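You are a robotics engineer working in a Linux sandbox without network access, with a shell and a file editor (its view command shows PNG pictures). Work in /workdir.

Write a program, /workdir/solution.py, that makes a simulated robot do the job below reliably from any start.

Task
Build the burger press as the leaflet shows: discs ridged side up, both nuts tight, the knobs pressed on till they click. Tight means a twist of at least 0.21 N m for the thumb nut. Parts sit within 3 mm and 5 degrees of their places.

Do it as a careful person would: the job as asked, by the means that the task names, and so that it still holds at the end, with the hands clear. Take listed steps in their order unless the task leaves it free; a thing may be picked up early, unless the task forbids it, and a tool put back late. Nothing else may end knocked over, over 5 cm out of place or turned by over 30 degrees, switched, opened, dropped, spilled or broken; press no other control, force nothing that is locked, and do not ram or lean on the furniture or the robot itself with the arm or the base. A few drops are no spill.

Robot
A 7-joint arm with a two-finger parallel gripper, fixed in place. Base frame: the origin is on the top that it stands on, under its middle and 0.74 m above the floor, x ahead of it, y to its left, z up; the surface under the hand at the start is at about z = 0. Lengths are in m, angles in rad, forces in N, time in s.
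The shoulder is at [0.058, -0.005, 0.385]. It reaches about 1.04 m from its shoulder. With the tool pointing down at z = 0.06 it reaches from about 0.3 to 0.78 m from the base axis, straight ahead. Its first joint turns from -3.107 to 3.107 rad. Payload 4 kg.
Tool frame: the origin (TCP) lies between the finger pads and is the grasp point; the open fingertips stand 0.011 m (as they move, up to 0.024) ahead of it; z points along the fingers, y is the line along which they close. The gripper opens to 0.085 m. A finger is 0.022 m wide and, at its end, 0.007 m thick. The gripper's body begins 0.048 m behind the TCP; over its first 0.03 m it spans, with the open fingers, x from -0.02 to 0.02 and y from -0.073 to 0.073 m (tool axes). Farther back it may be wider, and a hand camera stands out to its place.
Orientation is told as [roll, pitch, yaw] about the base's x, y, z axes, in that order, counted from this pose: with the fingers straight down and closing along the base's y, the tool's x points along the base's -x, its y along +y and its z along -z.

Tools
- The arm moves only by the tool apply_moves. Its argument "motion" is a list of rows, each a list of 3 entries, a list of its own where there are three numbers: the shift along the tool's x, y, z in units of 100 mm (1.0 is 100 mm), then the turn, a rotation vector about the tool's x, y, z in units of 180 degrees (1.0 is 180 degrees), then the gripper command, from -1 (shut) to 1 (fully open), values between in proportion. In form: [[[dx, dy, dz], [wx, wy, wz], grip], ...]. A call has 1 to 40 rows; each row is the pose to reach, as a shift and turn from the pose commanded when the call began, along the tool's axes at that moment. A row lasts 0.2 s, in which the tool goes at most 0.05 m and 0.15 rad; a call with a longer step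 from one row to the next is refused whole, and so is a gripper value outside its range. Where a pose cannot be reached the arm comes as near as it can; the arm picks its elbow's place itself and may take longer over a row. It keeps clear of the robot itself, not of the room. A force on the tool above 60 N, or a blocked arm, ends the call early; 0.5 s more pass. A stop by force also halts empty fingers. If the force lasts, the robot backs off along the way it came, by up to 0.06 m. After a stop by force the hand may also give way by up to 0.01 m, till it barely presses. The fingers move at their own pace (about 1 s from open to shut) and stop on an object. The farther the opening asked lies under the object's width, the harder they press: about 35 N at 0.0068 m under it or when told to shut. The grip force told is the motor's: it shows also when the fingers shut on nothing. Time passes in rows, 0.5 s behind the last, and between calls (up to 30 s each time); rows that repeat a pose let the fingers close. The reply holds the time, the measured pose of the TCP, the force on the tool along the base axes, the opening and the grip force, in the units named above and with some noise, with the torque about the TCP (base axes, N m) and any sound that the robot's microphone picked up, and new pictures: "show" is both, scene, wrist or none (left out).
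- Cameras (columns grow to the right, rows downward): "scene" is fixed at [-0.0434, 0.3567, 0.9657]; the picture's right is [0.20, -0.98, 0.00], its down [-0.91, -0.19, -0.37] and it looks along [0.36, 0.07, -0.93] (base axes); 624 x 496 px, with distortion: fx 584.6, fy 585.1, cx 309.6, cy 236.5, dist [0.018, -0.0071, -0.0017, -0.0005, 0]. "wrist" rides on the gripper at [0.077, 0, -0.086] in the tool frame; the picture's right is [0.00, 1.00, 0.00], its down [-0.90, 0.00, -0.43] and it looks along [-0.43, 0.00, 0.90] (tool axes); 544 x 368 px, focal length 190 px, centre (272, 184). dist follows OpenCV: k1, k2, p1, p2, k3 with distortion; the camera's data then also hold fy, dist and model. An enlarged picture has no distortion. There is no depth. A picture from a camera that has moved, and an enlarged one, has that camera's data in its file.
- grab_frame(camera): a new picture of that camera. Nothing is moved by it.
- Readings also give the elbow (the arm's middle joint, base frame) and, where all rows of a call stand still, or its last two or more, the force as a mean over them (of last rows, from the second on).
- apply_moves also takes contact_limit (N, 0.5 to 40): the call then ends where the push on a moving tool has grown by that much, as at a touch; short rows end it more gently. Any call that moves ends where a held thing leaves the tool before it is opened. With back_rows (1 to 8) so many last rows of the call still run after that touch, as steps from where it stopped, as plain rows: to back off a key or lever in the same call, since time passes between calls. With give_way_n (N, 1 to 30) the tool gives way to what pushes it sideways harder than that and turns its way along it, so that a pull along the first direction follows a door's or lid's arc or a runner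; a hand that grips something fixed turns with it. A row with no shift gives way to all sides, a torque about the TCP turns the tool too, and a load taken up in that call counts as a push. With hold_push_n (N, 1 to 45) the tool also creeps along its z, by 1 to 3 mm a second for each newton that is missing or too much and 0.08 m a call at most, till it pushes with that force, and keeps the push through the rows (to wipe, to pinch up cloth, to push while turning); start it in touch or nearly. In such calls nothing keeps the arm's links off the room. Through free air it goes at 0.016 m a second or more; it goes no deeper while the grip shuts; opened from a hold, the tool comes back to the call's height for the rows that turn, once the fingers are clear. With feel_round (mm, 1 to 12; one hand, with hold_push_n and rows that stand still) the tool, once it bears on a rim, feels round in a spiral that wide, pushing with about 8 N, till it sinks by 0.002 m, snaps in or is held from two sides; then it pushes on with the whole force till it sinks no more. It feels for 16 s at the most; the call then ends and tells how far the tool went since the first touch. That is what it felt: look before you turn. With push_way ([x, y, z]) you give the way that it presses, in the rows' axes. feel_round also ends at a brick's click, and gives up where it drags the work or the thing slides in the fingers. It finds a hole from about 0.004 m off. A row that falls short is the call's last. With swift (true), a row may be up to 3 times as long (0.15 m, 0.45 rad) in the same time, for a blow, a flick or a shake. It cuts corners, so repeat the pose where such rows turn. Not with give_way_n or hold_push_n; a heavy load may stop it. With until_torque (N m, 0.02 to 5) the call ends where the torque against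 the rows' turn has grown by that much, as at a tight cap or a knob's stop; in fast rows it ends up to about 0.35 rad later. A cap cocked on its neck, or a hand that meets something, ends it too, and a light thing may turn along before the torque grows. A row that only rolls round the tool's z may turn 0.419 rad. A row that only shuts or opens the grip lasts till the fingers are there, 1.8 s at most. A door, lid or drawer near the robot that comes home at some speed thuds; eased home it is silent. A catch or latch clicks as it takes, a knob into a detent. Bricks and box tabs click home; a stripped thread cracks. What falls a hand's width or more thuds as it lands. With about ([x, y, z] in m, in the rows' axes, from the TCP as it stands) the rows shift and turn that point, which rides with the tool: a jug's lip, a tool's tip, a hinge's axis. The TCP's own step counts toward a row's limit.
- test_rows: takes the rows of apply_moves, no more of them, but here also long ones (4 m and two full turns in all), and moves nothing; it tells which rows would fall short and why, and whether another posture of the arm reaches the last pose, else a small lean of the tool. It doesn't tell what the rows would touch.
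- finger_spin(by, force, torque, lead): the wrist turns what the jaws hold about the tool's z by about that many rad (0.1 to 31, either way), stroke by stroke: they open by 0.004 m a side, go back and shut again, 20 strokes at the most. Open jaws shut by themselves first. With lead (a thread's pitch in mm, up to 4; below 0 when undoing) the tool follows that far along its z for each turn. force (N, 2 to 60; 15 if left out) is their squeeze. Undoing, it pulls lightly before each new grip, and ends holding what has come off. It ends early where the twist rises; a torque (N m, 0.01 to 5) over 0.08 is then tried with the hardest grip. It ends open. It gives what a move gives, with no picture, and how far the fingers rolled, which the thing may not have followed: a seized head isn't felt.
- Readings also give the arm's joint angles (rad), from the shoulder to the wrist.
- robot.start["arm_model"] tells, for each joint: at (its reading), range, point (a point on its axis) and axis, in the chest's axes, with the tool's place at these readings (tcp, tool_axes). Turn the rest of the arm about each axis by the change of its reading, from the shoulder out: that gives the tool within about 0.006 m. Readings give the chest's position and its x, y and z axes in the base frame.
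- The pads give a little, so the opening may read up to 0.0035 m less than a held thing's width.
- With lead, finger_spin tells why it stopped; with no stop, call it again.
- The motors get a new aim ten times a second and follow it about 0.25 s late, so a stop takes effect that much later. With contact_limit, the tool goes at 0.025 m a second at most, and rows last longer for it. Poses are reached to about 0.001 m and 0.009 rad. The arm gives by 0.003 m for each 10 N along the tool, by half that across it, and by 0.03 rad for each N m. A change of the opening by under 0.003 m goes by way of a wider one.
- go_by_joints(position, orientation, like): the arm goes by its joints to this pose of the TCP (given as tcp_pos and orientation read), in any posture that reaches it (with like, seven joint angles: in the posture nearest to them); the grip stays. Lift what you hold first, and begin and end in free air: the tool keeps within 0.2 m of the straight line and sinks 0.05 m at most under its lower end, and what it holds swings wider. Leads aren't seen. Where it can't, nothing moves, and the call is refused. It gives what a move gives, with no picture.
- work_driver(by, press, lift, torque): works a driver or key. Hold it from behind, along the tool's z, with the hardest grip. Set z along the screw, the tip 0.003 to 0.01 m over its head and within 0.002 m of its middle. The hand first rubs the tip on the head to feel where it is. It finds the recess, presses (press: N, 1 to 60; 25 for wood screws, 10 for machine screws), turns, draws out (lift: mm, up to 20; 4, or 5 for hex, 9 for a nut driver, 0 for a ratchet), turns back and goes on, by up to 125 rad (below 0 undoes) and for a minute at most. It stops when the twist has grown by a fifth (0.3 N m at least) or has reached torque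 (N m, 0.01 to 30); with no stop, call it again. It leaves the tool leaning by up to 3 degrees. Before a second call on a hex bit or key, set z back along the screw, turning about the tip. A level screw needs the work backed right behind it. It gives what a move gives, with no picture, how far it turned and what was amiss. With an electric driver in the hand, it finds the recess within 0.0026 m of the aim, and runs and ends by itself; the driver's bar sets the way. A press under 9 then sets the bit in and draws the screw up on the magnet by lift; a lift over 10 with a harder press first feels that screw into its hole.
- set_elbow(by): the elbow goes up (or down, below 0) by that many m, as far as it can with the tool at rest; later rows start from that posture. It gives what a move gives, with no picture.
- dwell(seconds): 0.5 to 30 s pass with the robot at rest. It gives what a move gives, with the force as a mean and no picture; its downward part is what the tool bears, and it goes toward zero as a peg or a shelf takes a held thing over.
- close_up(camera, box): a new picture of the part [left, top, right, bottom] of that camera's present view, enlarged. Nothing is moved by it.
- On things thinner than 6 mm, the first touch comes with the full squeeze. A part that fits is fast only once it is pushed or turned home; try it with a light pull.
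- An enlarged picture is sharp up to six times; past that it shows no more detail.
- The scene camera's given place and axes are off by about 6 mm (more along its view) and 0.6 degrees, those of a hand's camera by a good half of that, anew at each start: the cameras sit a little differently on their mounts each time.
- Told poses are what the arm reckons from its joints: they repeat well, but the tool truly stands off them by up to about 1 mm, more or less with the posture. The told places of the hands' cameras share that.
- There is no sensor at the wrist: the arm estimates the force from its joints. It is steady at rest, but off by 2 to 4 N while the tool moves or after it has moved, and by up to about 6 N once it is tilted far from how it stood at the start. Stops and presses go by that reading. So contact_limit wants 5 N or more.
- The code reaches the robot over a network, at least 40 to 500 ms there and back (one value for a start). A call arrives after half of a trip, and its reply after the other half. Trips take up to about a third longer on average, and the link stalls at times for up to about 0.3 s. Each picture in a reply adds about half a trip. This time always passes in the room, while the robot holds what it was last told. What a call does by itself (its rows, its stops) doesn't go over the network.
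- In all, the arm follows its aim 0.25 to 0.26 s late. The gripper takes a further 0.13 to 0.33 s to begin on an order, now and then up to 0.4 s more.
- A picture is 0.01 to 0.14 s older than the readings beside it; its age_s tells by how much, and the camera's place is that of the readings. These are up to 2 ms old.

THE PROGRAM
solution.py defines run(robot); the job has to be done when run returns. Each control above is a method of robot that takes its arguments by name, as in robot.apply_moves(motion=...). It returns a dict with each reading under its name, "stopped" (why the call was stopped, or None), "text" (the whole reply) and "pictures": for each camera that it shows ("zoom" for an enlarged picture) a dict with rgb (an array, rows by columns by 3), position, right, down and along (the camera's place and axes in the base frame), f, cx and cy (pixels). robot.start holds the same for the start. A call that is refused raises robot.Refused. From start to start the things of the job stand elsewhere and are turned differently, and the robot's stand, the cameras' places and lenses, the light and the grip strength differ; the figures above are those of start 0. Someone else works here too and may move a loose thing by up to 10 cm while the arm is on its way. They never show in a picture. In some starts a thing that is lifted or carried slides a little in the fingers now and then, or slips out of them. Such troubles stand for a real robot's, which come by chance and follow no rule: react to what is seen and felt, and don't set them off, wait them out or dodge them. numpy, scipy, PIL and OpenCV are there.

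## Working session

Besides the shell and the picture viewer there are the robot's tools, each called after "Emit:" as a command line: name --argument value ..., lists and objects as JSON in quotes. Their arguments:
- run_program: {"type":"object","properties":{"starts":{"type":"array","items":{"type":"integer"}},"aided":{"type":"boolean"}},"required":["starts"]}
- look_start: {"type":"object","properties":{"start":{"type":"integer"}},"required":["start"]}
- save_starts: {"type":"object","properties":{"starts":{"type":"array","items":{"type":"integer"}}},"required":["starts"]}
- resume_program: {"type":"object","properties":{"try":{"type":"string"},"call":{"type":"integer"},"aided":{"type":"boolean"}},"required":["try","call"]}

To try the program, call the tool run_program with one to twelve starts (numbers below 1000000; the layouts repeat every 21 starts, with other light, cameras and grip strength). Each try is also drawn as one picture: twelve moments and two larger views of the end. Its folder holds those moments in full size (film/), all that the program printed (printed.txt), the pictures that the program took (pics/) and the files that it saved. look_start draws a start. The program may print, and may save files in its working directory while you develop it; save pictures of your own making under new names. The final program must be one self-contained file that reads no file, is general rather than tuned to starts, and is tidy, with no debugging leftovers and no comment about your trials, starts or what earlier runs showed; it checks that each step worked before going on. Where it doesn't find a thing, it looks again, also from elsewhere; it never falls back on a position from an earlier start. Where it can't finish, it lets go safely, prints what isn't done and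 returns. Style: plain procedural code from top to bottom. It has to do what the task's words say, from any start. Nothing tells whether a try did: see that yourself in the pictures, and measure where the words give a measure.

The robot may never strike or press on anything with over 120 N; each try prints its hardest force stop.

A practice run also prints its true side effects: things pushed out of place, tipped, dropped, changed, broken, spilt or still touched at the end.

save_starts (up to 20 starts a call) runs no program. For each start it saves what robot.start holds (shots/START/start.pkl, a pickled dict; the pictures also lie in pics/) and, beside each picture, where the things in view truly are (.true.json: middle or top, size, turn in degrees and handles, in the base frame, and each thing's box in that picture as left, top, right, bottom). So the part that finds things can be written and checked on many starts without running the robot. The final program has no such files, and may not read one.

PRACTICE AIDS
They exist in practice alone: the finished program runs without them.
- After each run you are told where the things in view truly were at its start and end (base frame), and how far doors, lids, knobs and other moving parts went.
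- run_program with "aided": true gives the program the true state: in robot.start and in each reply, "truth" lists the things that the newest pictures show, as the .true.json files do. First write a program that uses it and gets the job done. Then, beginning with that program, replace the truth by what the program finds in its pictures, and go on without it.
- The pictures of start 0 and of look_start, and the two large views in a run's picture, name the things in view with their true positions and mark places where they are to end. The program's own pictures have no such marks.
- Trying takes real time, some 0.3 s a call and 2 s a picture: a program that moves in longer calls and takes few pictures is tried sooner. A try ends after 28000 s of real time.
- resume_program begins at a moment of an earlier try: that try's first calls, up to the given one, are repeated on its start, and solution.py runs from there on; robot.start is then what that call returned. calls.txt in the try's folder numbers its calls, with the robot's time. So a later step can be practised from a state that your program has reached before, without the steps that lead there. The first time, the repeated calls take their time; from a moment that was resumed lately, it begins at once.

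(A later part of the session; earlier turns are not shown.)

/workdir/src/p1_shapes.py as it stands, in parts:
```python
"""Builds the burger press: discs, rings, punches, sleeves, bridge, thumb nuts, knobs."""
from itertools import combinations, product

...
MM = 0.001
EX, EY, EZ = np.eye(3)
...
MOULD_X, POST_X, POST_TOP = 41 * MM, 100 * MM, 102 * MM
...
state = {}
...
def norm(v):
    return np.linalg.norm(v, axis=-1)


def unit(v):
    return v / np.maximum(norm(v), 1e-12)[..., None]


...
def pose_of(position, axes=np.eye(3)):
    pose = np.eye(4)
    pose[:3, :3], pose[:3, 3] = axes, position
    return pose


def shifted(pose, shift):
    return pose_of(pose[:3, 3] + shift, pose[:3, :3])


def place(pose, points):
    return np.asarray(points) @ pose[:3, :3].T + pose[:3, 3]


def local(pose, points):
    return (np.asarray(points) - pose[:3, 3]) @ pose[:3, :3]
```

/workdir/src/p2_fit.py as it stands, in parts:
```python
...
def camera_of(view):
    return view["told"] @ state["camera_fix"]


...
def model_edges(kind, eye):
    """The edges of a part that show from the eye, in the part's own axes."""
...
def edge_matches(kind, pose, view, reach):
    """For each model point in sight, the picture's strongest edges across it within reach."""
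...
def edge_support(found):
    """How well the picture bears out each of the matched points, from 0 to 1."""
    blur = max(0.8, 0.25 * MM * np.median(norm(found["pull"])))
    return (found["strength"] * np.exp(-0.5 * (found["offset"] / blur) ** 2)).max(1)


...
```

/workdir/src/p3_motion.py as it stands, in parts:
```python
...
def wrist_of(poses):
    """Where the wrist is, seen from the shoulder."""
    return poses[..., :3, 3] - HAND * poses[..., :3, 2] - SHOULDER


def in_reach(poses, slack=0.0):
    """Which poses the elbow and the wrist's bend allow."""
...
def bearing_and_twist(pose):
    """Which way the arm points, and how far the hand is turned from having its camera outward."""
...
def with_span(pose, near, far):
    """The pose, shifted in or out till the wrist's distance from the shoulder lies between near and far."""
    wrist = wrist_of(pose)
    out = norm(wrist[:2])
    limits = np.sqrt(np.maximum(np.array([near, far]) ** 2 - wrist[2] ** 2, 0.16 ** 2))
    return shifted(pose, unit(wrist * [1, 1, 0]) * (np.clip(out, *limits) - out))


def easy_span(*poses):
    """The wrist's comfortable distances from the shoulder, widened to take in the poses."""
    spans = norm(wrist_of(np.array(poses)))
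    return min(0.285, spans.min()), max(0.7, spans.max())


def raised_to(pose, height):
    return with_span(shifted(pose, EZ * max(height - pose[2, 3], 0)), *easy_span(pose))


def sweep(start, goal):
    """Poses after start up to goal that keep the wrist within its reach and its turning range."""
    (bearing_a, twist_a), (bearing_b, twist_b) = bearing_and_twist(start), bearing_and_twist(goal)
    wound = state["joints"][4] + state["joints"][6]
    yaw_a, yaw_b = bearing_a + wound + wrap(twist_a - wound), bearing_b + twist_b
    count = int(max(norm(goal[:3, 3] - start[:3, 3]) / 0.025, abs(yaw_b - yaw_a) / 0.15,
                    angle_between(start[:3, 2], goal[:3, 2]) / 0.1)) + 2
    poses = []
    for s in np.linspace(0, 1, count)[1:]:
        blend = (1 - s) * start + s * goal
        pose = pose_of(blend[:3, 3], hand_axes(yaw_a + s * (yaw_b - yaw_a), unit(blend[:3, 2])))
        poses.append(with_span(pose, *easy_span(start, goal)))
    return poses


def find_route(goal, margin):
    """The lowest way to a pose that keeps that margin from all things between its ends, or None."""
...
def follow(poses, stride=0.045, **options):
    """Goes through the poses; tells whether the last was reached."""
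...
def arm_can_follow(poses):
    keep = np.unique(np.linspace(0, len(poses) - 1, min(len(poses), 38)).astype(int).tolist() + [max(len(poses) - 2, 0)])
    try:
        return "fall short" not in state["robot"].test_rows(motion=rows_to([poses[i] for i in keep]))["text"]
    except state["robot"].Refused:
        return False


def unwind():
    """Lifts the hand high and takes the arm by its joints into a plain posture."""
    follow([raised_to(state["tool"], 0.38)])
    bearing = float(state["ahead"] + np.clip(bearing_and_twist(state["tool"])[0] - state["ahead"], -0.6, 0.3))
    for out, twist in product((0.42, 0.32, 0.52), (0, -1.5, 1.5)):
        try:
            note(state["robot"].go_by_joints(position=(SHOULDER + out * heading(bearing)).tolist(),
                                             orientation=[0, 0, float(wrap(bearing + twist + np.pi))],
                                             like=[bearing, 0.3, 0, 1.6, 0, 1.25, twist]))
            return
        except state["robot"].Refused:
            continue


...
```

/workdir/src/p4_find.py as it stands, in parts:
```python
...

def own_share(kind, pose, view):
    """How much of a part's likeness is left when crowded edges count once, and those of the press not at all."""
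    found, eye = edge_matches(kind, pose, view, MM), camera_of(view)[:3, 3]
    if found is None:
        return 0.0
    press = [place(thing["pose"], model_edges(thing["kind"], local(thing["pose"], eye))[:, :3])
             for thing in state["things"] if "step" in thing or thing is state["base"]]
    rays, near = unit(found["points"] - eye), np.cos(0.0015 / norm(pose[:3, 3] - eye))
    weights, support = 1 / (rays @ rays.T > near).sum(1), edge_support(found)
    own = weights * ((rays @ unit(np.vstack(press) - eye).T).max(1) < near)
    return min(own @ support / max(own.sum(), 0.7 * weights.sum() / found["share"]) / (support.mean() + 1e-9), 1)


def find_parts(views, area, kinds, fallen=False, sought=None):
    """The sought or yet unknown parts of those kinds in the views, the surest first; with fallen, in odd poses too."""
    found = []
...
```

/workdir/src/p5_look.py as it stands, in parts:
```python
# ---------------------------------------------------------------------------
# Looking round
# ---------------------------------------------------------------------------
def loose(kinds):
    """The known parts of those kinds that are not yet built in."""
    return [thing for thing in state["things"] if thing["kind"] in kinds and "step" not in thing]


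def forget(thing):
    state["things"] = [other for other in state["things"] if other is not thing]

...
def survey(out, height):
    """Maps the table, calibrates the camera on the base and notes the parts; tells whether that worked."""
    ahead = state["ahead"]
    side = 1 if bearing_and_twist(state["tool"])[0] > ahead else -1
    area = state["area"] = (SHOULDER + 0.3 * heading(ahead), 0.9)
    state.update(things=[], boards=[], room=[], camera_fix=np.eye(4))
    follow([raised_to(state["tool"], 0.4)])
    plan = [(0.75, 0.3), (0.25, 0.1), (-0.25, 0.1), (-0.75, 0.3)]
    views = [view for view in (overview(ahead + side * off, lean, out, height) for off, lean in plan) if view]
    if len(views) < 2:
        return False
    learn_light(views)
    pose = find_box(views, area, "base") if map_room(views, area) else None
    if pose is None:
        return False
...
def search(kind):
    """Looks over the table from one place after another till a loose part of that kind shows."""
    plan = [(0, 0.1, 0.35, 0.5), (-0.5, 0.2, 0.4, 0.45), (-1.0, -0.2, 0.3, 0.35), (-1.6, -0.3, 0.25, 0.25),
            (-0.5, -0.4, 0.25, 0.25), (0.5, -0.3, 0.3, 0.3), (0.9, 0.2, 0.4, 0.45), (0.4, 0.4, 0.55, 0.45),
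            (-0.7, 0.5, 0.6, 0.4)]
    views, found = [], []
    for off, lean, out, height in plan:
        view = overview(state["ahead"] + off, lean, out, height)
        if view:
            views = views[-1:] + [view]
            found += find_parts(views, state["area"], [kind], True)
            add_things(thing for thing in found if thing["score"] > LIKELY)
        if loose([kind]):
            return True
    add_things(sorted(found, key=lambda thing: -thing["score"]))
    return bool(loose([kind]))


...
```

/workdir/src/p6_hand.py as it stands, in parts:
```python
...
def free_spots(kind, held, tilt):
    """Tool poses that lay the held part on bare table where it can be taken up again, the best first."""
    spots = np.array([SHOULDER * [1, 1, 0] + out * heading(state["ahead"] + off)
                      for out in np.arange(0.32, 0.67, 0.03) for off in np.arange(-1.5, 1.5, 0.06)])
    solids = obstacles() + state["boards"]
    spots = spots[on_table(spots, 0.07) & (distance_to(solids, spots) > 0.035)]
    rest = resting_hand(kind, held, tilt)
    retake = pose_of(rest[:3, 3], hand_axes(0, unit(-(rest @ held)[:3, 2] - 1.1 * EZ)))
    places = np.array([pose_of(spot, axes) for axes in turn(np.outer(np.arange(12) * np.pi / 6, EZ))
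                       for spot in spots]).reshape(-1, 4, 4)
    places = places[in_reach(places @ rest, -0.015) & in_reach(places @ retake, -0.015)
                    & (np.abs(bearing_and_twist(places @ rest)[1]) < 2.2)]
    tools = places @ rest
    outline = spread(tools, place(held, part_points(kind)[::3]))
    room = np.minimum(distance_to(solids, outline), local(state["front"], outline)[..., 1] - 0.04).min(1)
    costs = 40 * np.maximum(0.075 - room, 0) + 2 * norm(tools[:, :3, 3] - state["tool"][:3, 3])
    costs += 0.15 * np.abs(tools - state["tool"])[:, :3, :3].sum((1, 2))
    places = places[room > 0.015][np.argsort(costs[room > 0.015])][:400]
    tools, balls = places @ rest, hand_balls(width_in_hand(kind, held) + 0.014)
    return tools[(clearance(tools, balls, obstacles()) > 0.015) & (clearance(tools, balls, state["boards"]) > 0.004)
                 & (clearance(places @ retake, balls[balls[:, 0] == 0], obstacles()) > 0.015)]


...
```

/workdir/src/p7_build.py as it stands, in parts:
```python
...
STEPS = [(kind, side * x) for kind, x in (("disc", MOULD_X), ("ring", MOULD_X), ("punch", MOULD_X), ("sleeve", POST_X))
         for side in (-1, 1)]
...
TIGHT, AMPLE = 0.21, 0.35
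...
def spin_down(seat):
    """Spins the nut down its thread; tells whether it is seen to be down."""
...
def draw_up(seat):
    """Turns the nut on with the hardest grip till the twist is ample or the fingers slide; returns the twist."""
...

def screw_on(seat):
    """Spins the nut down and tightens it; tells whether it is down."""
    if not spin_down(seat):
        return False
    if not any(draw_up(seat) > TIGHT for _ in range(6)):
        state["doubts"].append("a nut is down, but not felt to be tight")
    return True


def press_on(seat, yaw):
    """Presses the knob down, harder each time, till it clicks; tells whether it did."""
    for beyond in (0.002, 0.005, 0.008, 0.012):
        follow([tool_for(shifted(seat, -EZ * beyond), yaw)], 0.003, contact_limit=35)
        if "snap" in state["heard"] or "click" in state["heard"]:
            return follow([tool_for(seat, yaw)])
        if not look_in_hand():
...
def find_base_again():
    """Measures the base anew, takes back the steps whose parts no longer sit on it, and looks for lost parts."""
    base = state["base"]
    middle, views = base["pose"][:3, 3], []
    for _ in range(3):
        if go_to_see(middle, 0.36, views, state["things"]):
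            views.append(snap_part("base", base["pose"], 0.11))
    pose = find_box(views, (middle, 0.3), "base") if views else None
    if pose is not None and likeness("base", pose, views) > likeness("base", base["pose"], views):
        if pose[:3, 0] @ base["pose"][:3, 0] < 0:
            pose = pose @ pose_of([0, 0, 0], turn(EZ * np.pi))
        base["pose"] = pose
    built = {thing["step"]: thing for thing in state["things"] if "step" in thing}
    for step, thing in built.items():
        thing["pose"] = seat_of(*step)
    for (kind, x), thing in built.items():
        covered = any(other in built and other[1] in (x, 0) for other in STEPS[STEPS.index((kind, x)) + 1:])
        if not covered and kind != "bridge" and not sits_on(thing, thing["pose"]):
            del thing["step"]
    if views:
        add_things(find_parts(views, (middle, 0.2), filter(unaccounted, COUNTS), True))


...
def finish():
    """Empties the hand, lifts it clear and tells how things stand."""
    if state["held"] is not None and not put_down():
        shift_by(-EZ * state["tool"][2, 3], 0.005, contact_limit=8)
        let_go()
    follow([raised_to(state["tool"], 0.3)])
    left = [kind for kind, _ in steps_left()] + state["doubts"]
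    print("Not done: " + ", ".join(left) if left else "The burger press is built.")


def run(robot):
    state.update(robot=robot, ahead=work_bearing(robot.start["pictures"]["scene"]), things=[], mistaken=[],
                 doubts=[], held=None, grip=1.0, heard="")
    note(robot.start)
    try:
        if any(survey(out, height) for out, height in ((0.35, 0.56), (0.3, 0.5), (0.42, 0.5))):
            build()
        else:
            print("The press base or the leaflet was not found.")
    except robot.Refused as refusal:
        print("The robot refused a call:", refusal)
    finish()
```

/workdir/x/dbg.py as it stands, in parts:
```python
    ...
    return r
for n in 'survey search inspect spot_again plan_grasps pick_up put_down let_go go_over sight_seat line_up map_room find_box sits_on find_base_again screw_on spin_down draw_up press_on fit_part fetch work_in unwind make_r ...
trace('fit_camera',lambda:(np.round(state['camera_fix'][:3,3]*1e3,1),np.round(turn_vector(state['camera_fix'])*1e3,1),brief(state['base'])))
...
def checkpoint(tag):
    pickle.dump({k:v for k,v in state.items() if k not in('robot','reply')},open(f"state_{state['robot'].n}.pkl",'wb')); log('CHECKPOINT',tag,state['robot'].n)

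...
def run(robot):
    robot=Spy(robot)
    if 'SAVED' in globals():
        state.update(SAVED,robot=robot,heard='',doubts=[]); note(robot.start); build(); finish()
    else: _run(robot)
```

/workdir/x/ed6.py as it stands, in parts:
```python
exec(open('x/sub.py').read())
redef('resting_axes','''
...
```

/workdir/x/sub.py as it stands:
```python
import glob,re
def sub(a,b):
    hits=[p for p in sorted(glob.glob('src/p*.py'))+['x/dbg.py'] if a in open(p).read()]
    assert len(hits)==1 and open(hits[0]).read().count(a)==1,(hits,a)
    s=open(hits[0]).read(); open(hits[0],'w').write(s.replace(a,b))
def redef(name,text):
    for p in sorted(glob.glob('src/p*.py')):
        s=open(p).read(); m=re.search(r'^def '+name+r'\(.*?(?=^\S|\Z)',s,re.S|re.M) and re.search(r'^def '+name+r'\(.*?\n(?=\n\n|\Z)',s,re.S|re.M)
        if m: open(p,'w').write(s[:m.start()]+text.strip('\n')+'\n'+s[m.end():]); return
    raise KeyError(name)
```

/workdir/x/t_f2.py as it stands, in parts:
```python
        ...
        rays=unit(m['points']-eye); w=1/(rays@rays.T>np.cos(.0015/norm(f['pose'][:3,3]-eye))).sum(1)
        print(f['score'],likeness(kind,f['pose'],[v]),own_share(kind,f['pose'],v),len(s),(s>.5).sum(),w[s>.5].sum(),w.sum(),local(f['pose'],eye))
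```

```bash
cd /workdir && export OMP_NUM_THREADS=1 OPENBLAS_NUM_THREADS=1; grep -h "^# draw_up" runs/02[56]_start*/log.txt | awk '{print $6}' | tr '\n' ' '; cat > x/ed7.py <<'E'
exec(open('x/sub.py').read())
redef('own_share','''
def own_share(kind, pose, view):
    """How much of a part's likeness rests neither on the edges of the press nor on one straight line."""
    found, eye = edge_matches(kind, pose, view, MM), camera_of(view)[:3, 3]
    if found is None:
        return 0.0
    press = np.vstack([place(thing["pose"], model_edges(thing["kind"], local(thing["pose"], eye))[:, :3])
                       for thing in state["things"] if "step" in thing or thing is state["base"]])
    own = (unit(found["points"] - eye) @ unit(press - eye).T).max(1) < np.cos(0.0015 / norm(pose[:3, 3] - eye))
    support, normals = edge_support(found), unit(found["pull"])
    main = np.linalg.eigh((normals.T * support) @ normals)[1][:, -1]
    crosswise = np.average(support, weights=1.001 - (normals @ main) ** 2)
    alone = support[own].sum() / max(own.sum(), 0.7 * len(own) / found["share"])
    return min(min(alone, 1.4 * crosswise) / (support.mean() + 1e-9), 1)
''')
redef('easy_span','''
def easy_span(*poses):
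    """The wrist's comfortable distances from the shoulder, widened toward those of the poses."""
    spans = norm(wrist_of(np.array(poses)))
    return np.clip(spans.min(), 0.26, 0.285), np.clip(spans.max(), 0.7, 0.725)
''')
sub('''    for s in np.linspace(0, 1, count)[1:]:''','''    for s in np.linspace(0, 1, count)[1:-1]:''')
sub('''        poses.append(with_span(pose, *easy_span(start, goal)))
    return poses
''','''        poses.append(with_span(pose, *easy_span(start, goal)))
    return poses + [goal]
''')
sub('''def unwind():
    """Lifts the hand high and takes the arm by its joints into a plain posture."""
    follow([raised_to(state["tool"], 0.38)])
''','''def lift_to(height):
    """Raises the hand by a clear way, or else gently straight up; tells whether it got there."""
    route = find_route(raised_to(state["tool"], height), 0.01)
    if route is None or not arm_can_follow(route) or not follow(route):
        follow([raised_to(state["tool"], z) for z in np.linspace(0, height, 20)], 0.01, contact_limit=15)
    return state["tool"][2, 3] > height - 0.08


def unwind():
    """Lifts the hand high and takes the arm by its joints into a plain posture."""
    if not lift_to(0.38):
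        return
''')
sub('follow([raised_to(state["tool"], 0.4)])','lift_to(0.4)')
sub('follow([raised_to(state["tool"], 0.3)])','lift_to(0.3)')
sub('''    places = places[in_reach(places @ rest, -0.015) & in_reach(places @ retake, -0.015)
                    & (np.abs(bearing_and_twist(places @ rest)[1]) < 2.2)]
''','''    for pose in (rest, shifted(rest @ pose_of(-EZ * 0.05), EZ * 0.02), retake):
        places = places[in_reach(places @ pose, -0.015)]
    places = places[np.abs(bearing_and_twist(places @ rest)[1]) < 2.2]
''')
sub('''    plan = [(0, 0.1, 0.35, 0.5), (-0.5, 0.2, 0.4, 0.45), (-1.0, -0.2, 0.3, 0.35), (-1.6, -0.3, 0.25, 0.25),
            (-0.5, -0.4, 0.25, 0.25), (0.5, -0.3, 0.3, 0.3), (0.9, 0.2, 0.4, 0.45), (0.4, 0.4, 0.55, 0.45),
            (-0.7, 0.5, 0.6, 0.4)]
    views, found = [], []
    for off, lean, out, height in plan:
''','''    views, found = [], []
    for off, lean, out, height in islice(state["lookouts"], len(LOOKOUTS)):
''')
sub('''# Looking round
# ---------------------------------------------------------------------------
''','''# Looking round
# ---------------------------------------------------------------------------
# Where the hand goes in a search: bearing from the work, lean, distance from the shoulder and height
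LOOKOUTS = [(0, 0.1, 0.35, 0.5), (-0.5, 0.2, 0.4, 0.45), (-1.0, -0.2, 0.3, 0.35), (-1.6, -0.3, 0.25, 0.25),
            (-0.5, -0.4, 0.25, 0.25), (0.5, -0.3, 0.3, 0.3), (0.9, 0.2, 0.4, 0.45), (0.4, 0.4, 0.55, 0.45),
            (-0.7, 0.5, 0.6, 0.4)]


''')
sub('from itertools import combinations, product','from itertools import combinations, cycle, islice, product')
sub('''doubts=[], held=None, grip=1.0, heard="")''','''lookouts=cycle(LOOKOUTS), doubts=[], held=None, grip=1.0, heard="")''')
sub("not in('robot','reply')","not in('robot','reply','lookouts')")
sub("heard='',doubts=[])","heard='',doubts=[],lookouts=cycle(LOOKOUTS))")
sub('''        covered = any(other in built and other[1] in (x, 0) for other in STEPS[STEPS.index((kind, x)) + 1:])
        if not covered and kind != "bridge" and not sits_on''','''        covered = any(later in built and later[1] in (x, 0) for later in STEPS[STEPS.index((kind, x)) + 1:])
        bolted = kind == "bridge" and ("nut", -POST_X) in built
        if not covered and not bolted and not sits_on''')
redef('screw_on','''
def screw_on(seat):
    """Spins the nut down and tightens it; tells whether it is down and has taken its thread."""
    if not spin_down(seat):
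        return False
    twists = []
    for _ in range(6):
        twists.append(draw_up(seat))
        if twists[-1] > TIGHT:
            return True
    if np.median(twists) < TIGHT / 2:
        return False
    state["doubts"].append("a nut is down, but not felt to be tight")
    return True
''')
E
python3 x/ed7.py; timeout 560 python3 x/t_drops.py 2>&1 | tail -40 | grep "ring\|sleeve\|bridge\|^[0-9]* [0-9]*$"
```

```text
0.3533 0.1533 0.44 0.3433 0.3133 0.4067 0.19 0.3 0.2167 0.39 0.3767 0.3633 0.3967 0.3433 0.3967 0.4 0.33 0.29 0 0.1 0.01 0.05667 0 0.08333 0.4033 0.45 0.37 0.37 2120 339 bridge - - +61
2525 458 sleeve - x45 x46 - - x40
2526 219 ring x50 +61
2530 391 sleeve x37 - +49
2531 288 ring - x48 x44 x34 x58 x30
2531 599 sleeve x43 - x40 x43 - x38
2533 189 ring - - x52 - x33 x53
2533 250 ring x48 +51 +50
2537 140 ring - - x40 x41 x61 x37
2642 356 ring - x32 x40 x33 +52
2642 733 bridge - +72
2644 244 ring x60 +40
2648 203 ring - - x46 x30 x38 -
2650 628 bridge - - - - +61
2653 177 ring x32 x36 x41 x34 - x36
2653 235 ring x55 - x56 x37 x42 -
2653 531 sleeve x39 x37 - - x37 x37
2656 125 ring - +33 +40
2656 554 sleeve x43 +38
2660 126 ring x42 - +59
99 134
```

```bash
cd /workdir && wc -l src/*.py && cat mk.sh && cat x/none.py
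```

```text
  105 src/p1_shapes.py
  197 src/p2_fit.py
  414 src/p3_motion.py
  407 src/p4_find.py
  167 src/p5_look.py
  323 src/p6_hand.py
  281 src/p7_build.py
 1894 total
#!/bin/bash
# mk.sh driver.py [statefile]
cd /workdir
cat src/p*.py x/dbg.py > solution.py
if [ -n "$2" ]; then python3 - "$2" >> solution.py <<'P'
import sys,base64
print("import base64\nSAVED=pickle.loads(base64.b64decode(%r))"%base64.b64encode(open(sys.argv[1],'rb').read()))
P
fi
cat $1 >> solution.py
python3 -m py_compile solution.py && echo built
```

```bash
cd /workdir && cat src/p1_shapes.py src/p2_fit.py
```

```text
"""Builds the burger press: discs, rings, punches, sleeves, bridge, thumb nuts, knobs."""
from itertools import combinations, cycle, islice, product

import cv2
import numpy as np
from numpy.lib.stride_tricks import sliding_window_view
from scipy.optimize import least_squares
from scipy.spatial.transform import Rotation

MM = 0.001
EX, EY, EZ = np.eye(3)

# ---------------------------------------------------------------------------
# The parts. A profile is a list of (radius, height) in mm, turned about z.
# ---------------------------------------------------------------------------
PROFILES = {
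    "disc": [(0, 5), (9.5, 5), (9.5, 0), (26.5, 0), (26.5, 10), (24.6, 12.3), (0, 12.3)],
    "ring": [(27.1, 1.5), (27.9, 0), (29.5, 0), (29.5, 36), (27.9, 36), (27.1, 34.5), (27.1, 1.5)],
    "punch": [(0, 0), (24.5, 0), (26.5, 2), (26.5, 12), (6, 12), (6, 86.5), (4.5, 88), (4, 88), (4, 98.8),
              (2.8, 100), (0, 100)],
    "sleeve": [(5.4, 1.5), (6.9, 0), (11, 0), (11, 48), (6.9, 48), (5.4, 46.5), (5.4, 1.5)],
    "nut": [(4.6, 1.6), (5.3, 0), (9, 0), (9, 5), (14.5, 5), (14.5, 18), (5.3, 18), (4.6, 16.4), (4.6, 1.6)],
    "knob": [(0, 12.3), (4.2, 12.3), (4.2, 1.5), (5.7, 0), (10, 0), (10, 12), (17, 15), (17, 25), (12, 30), (0, 30)],
    "rod": [(6, 74), (6, 86.5), (4.5, 88), (4, 88), (4, 98.8), (2.8, 100), (0, 100)],
    "post": [(4.8, 77), (4, 78), (4, 100.3), (3, 102), (0, 102)],
    "boss": [(8.8, 20), (8.8, 22.5), (7.1, 25), (0, 25)],
}
PROFILES = {name: np.array(points) * MM for name, points in PROFILES.items()}
COUNTS = {"disc": 2, "ring": 2, "punch": 2, "sleeve": 2, "bridge": 1, "nut": 2, "knob": 2}
MOULD_X, POST_X, POST_TOP = 41 * MM, 100 * MM, 102 * MM
BOXES = {"base": (239, 99, 19.5), "bridge": (231.7, 33.7, 12), "dark board": (190, 270, 8),
         "pale board": (260, 260, 8), "rib": (8, 60, 10), "leaflet": (420, 324, 1)}
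BOXES = {name: np.array(size) * MM for name, size in BOXES.items()}
RIBS = np.array([(-70, 90, 8), (70, 90, 8)]) * MM
BASE_PINS = [("post", -POST_X), ("boss", -MOULD_X), ("boss", MOULD_X), ("post", POST_X)]
BRIDGE_HOLES = [(-POST_X, 5.5 * MM), (-MOULD_X, 6.8 * MM), (MOULD_X, 6.8 * MM), (POST_X, 5.5 * MM)]

# ---------------------------------------------------------------------------
# The robot
# ---------------------------------------------------------------------------
SHOULDER = np.array([0.06, 0.0, 0.385])
UPPER_ARM, FOREARM, HAND = 0.4208, 0.3144, 0.3095
PICTURE, FOCUS = np.array([544, 368]), 190.2
MOUNT = np.array([[0, -0.902585, -0.430511, 0.077], [1, 0, 0, 0], [0, -0.430511, 0.902585, -0.086], [0, 0, 0, 1]])
FULL_OPEN = 0.085

# What is known about the robot and the table; run() fills it.
state = {}


# ---------------------------------------------------------------------------
# Geometry. A pose is a 4 x 4 matrix.
# ---------------------------------------------------------------------------
def norm(v):
    return np.linalg.norm(v, axis=-1)


def unit(v):
    return v / np.maximum(norm(v), 1e-12)[..., None]


def turn(vector):
    return Rotation.from_rotvec(vector).as_matrix()


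def turn_vector(matrix):
    return Rotation.from_matrix(matrix[:3, :3]).as_rotvec()


def angle_between(a, b):
    return np.arctan2(norm(np.cross(a, b)), a @ b)


def swing(a, b):
    """The shortest turn from direction a to direction b."""
    axis = np.cross(a, b)
    return turn(unit(axis if norm(axis) > 1e-9 else EX) * angle_between(a, b))


def heading(angle):
    return np.array([np.cos(angle), np.sin(angle), 0.0])


def wrap(angle):
    return (angle + np.pi) % (2 * np.pi) - np.pi


def pose_of(position, axes=np.eye(3)):
    pose = np.eye(4)
    pose[:3, :3], pose[:3, 3] = axes, position
    return pose


def shifted(pose, shift):
    return pose_of(pose[:3, 3] + shift, pose[:3, :3])


def place(pose, points):
    return np.asarray(points) @ pose[:3, :3].T + pose[:3, 3]


def local(pose, points):
    return (np.asarray(points) - pose[:3, 3]) @ pose[:3, :3]


# ---------------------------------------------------------------------------
# Fitting a part's edges to pictures
# ---------------------------------------------------------------------------
def make_view(picture):
    """A picture with its camera, and a pyramid of it for edge searches."""
    axes = Rotation.from_matrix(np.column_stack([picture[k] for k in ("right", "down", "along")])).as_matrix()
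    rgb = np.ascontiguousarray(picture["rgb"], dtype=np.uint8)
    levels = [cv2.GaussianBlur(24 * np.sqrt(rgb.astype(np.float32) + 16), (0, 0), 0.7)]
    for _ in range(3):
        levels.append(cv2.pyrDown(levels[-1]))
    grain = [np.median(norm(level[2::3, ::3] - level[:-2:3, ::3])) / 2 for level in levels]
    return {"rgb": rgb, "levels": levels, "grain": grain, "told": pose_of(picture["position"], axes),
            "f": picture["f"], "centre": np.array([picture["cx"], picture["cy"]]) - 0.5, "opening": None}


def camera_of(view):
    return view["told"] @ state["camera_fix"]


def project(view, points):
    seen = local(camera_of(view), points)
    return view["centre"] + view["f"] * seen[..., :2] / np.maximum(seen[..., 2:], 1e-3)


def in_sight(view, points, margin=3):
    """Which points lie inside the picture and not behind the fingers."""
    pixels = project(view, points)
    size = np.array(view["rgb"].shape[1::-1])
    good = np.all((pixels > margin) & (pixels < size - 1 - margin), axis=-1)
    if view["opening"] is None:
        return good
    mount = MOUNT @ state["camera_fix"]
    eye = mount[:3, 3]
    ray = place(mount, local(camera_of(view), points)) - eye
    ray[np.abs(ray) < 1e-9] = 1e-9
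    half, tip = view["opening"] / 2 + MM, fingertip(view["opening"]) + MM
    for side in (-1, 1):
        for x, y, z in ((0.012, 0.012, tip), (0.02, 0.03, tip - 0.036)):
            a = (np.array([-x, side * half, -0.08]) - eye) / ray
            b = (np.array([x, side * (half + y), z]) - eye) / ray
            enter, leave = np.minimum(a, b).max(-1), np.maximum(a, b).min(-1)
            good &= ~((enter < leave) & (enter < 1) & (leave > 0))
    return good


def circle_edge(radius, height, spacing):
    count = int(np.clip(2 * np.pi * radius / spacing, 14, 70))
    angles = (np.arange(count) + 0.5) * 2 * np.pi / count
    c, s = np.cos(angles), np.sin(angles)
    return np.column_stack([radius * c, radius * s, np.full(count, height), -s, c, 0 * c])


def line_edge(a, b, spacing):
    count = max(1, int(norm(b - a) / spacing))
    points = a + np.outer((np.arange(count) + 0.5) / count, b - a)
    return np.hstack([points, np.tile(unit(b - a), (count, 1))])


def hidden_by(profile, points, eye):
    """Which points the turned body hides from the eye."""
    ray = unit(eye - points)
    rise = np.where(np.abs(ray[:, 2:]) < 1e-3, 1e-3, ray[:, 2:])
    slope = (ray[:, :2] / rise)[:, None]
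    (r, z), (dr, dz) = profile[:-1].T, np.diff(profile, axis=0).T
    start = points[:, None, :2] + slope * (z - points[:, 2:])[..., None]
    step = slope * dz[:, None]
    a = (step ** 2).sum(-1) - dr ** 2 + 1e-18
    b = (start * step).sum(-1) - r * dr
    root = b * b - a * ((start ** 2).sum(-1) - r ** 2)
    hidden = np.zeros(len(points), bool)
    for sign in (-1, 1):
        s = (sign * np.sqrt(np.abs(root)) - b) / a
        ahead = (z + s * dz - points[:, 2:]) / rise
        hidden |= ((root > 0) & (s > 0) & (s < 1) & (ahead > 0.5 * MM)).any(1)
    return hidden


def turned_edges(profile, eye, spacing):
    """Visible creases and outlines of a turned body, as rows of point and tangent."""
    edges = [circle_edge(r, z, spacing) for r, z in np.unique(profile, axis=0) if r > 0]
    bearing, distance = np.arctan2(eye[1], eye[0]), norm(eye[:2])
    for (r, low), (r_next, high) in zip(profile[:-1], profile[1:]):
        if r == r_next and high - low > 3 * MM and distance > r + 0.15 * abs(eye[2]):
            for sign in (-1, 1):
                foot = r * heading(bearing + sign * np.arccos(r / distance))
                edges.append(line_edge(foot + low * EZ, foot + high * EZ, spacing * norm(eye) / distance))
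    edges = np.vstack(edges)
    return edges[~hidden_by(profile, edges[:, :3], eye)]


def box_edges(size, eye, spacing):
    """Visible edges of a box that stands on the origin."""
    middle, axes, edges = EZ * size[2] / 2, np.diag(size / 2), []
    for i, j, k in ((0, 1, 2), (1, 2, 0), (2, 0, 1)):
        for a in (-1, 1):
            for b in (-1, 1):
                if a * (eye - middle)[j] > size[j] / 2 or b * (eye - middle)[k] > size[k] / 2:
                    centre = middle + a * axes[j] + b * axes[k]
                    edges.append(line_edge(centre - axes[i], centre + axes[i], spacing))
    return np.vstack(edges)


def model_edges(kind, eye):
    """The edges of a part that show from the eye, in the part's own axes."""
    if kind in PROFILES:
        return turned_edges(PROFILES[kind], eye, PROFILES[kind][:, 0].max() / 12 + 0.6 * MM)
    along, size = np.eye(6)[0], BOXES[kind]
    edges = [box_edges(size, eye, size.sum() / 55)]
    if kind == "bridge":
        edges += [circle_edge(r, size[2] * (eye[2] > 0), 1.6 * MM) + x * along for x, r in BRIDGE_HOLES]
    if kind == "base":
        edges += [turned_edges(PROFILES[name], eye - x * EX, 1.5 * MM) + x * along for name, x in BASE_PINS]
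    return np.vstack(edges)


def edge_matches(kind, pose, view, reach):
    """For each model point in sight, the picture's strongest edges across it within reach."""
    camera = camera_of(view)
    edges = model_edges(kind, local(pose, camera[:3, 3]))
    points, tangents = place(pose, edges[:, :3]), edges[:, 3:] @ pose[:3, :3].T
    good = in_sight(view, points)
    if good.sum() < max(12, 0.2 * len(good)):
        return None
    points, tangents = points[good], tangents[good]
    pixels = project(view, points)
    along = unit(project(view, points + 1e-4 * tangents) - pixels)
    across = along[:, ::-1] * [-1, 1]
    span = reach * view["f"] / np.median(local(camera, points)[:, 2])
    level = int(np.clip(np.ceil(np.log2(span / 10)), 0, 3))
    half = int(np.clip(span / 2 ** level, 3, 16)) + 2
    steps = np.arange(-half, half + 1)
    grid = pixels[:, None] / 2 ** level + steps[:, None] * across[:, None]
    lines = [cv2.remap(view["levels"][level], (grid + k * along[:, None]).astype(np.float32), None,
                       cv2.INTER_LINEAR, borderMode=cv2.BORDER_REPLICATE) for k in (-1.2, 0, 1.2)]
    mean = sum(lines) / 3
    slope = norm(mean[:, 2:] - mean[:, :-2]) / 2
    left, top, right = slope[:, :-2], slope[:, 1:-1], slope[:, 2:]
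    clean = np.maximum(top - norm(lines[2] - lines[0])[:, 2:-2] / 2, 0) * ((top > left) & (top >= right))
    floor = 1.0 + 1.2 * view["grain"][level]
    strength = clean ** 2 / (clean ** 2 + floor ** 2) * (0.75 + 0.25 * np.minimum(clean / 15, 1))
    offset = steps[2:-2] + np.clip(0.5 * (right - left) / np.maximum(2 * top - left - right, 1e-6), -0.5, 0.5)
    best = np.argsort(-strength, axis=1)[:, :4]
    pull = np.column_stack([((project(view, points + 1e-5 * axis) - pixels) * across).sum(1) for axis in np.eye(3)])
    return {"points": points, "pull": pull * 1e5 / 2 ** level, "share": good.mean(),
            "offset": np.take_along_axis(offset, best, 1), "strength": np.take_along_axis(strength, best, 1)}


def edge_support(found):
    """How well the picture bears out each of the matched points, from 0 to 1."""
    blur = max(0.8, 0.25 * MM * np.median(norm(found["pull"])))
    return (found["strength"] * np.exp(-0.5 * (found["offset"] / blur) ** 2)).max(1)


def edge_scores(kind, pose, views):
    """Per picture, the share of the model's edges that it bears out; nan where the part is out of sight."""
    matches = (edge_matches(kind, pose, view, MM) for view in views)
    return np.array([edge_support(found).mean() if found else np.nan for found in matches])


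def freedom(shift, tilt, axes=np.eye(3)):
    """How far a fit may shift (m) and turn (rad) along the given axes."""
    basis = np.zeros((6, 6))
    basis[:3, :3], basis[3:, 3:] = axes * shift, axes * tilt
    return basis


def fit(kind, pose, views, basis, reach, tries=24):
    """Moves the pose within the freedom given till the model's edges lie on those of the pictures."""
    chance = np.random.default_rng(0)
    moved = np.zeros(6)
    for stage, reach in enumerate((reach, max(reach / 2.5, MM), MM, 0.7 * MM)):
        found = [m for m in (edge_matches(kind, pose, view, reach) for view in views) if m]
        if not found:
            break
        points, pull, offset, strength = (np.vstack([m[key] for m in found])
                                          for key in ("points", "pull", "offset", "strength"))
        middle = points.mean(0)
        lever = np.hstack([pull, np.cross(points - middle, pull)]) @ basis
        squares = (lever[:, :, None] * lever[:, None]).reshape(-1, 36)
        guesses = chance.normal(size=(tries if stage < 2 else 1, 6)) * (0.7, 0.3, 0, 0)[stage]
        guesses[0] = 0
        for blur in (2.5, 2, 1.6, 1.3, 1, 0.8, 0.8) if stage < 2 else (1.2, 1, 0.8):
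            miss = offset.T[:, None] - guesses @ lever.T
            weight = strength.T[:, None] / (1 + 0.25 * (miss / blur) ** 2) ** 3
            nearest = weight.argmax(0)[None]
            miss, weight = np.take_along_axis(miss, nearest, 0)[0], weight.max(0)
            stiff = 2 * blur ** 2
            left = (weight @ squares).reshape(-1, 6, 6) + stiff * np.eye(6)
            right = (weight * miss) @ lever - stiff * (guesses + moved)
            guesses = guesses + np.linalg.solve(left, right[..., None])[..., 0]
        best = guesses[np.argmax(weight.sum(1) - 0.5 * ((guesses + moved) ** 2).sum(1))]
        moved += best
        shift, spin = np.split(basis @ best, 2)
        pose = pose_of(middle + shift, turn(spin)) @ shifted(pose, -middle)
    return pose
```

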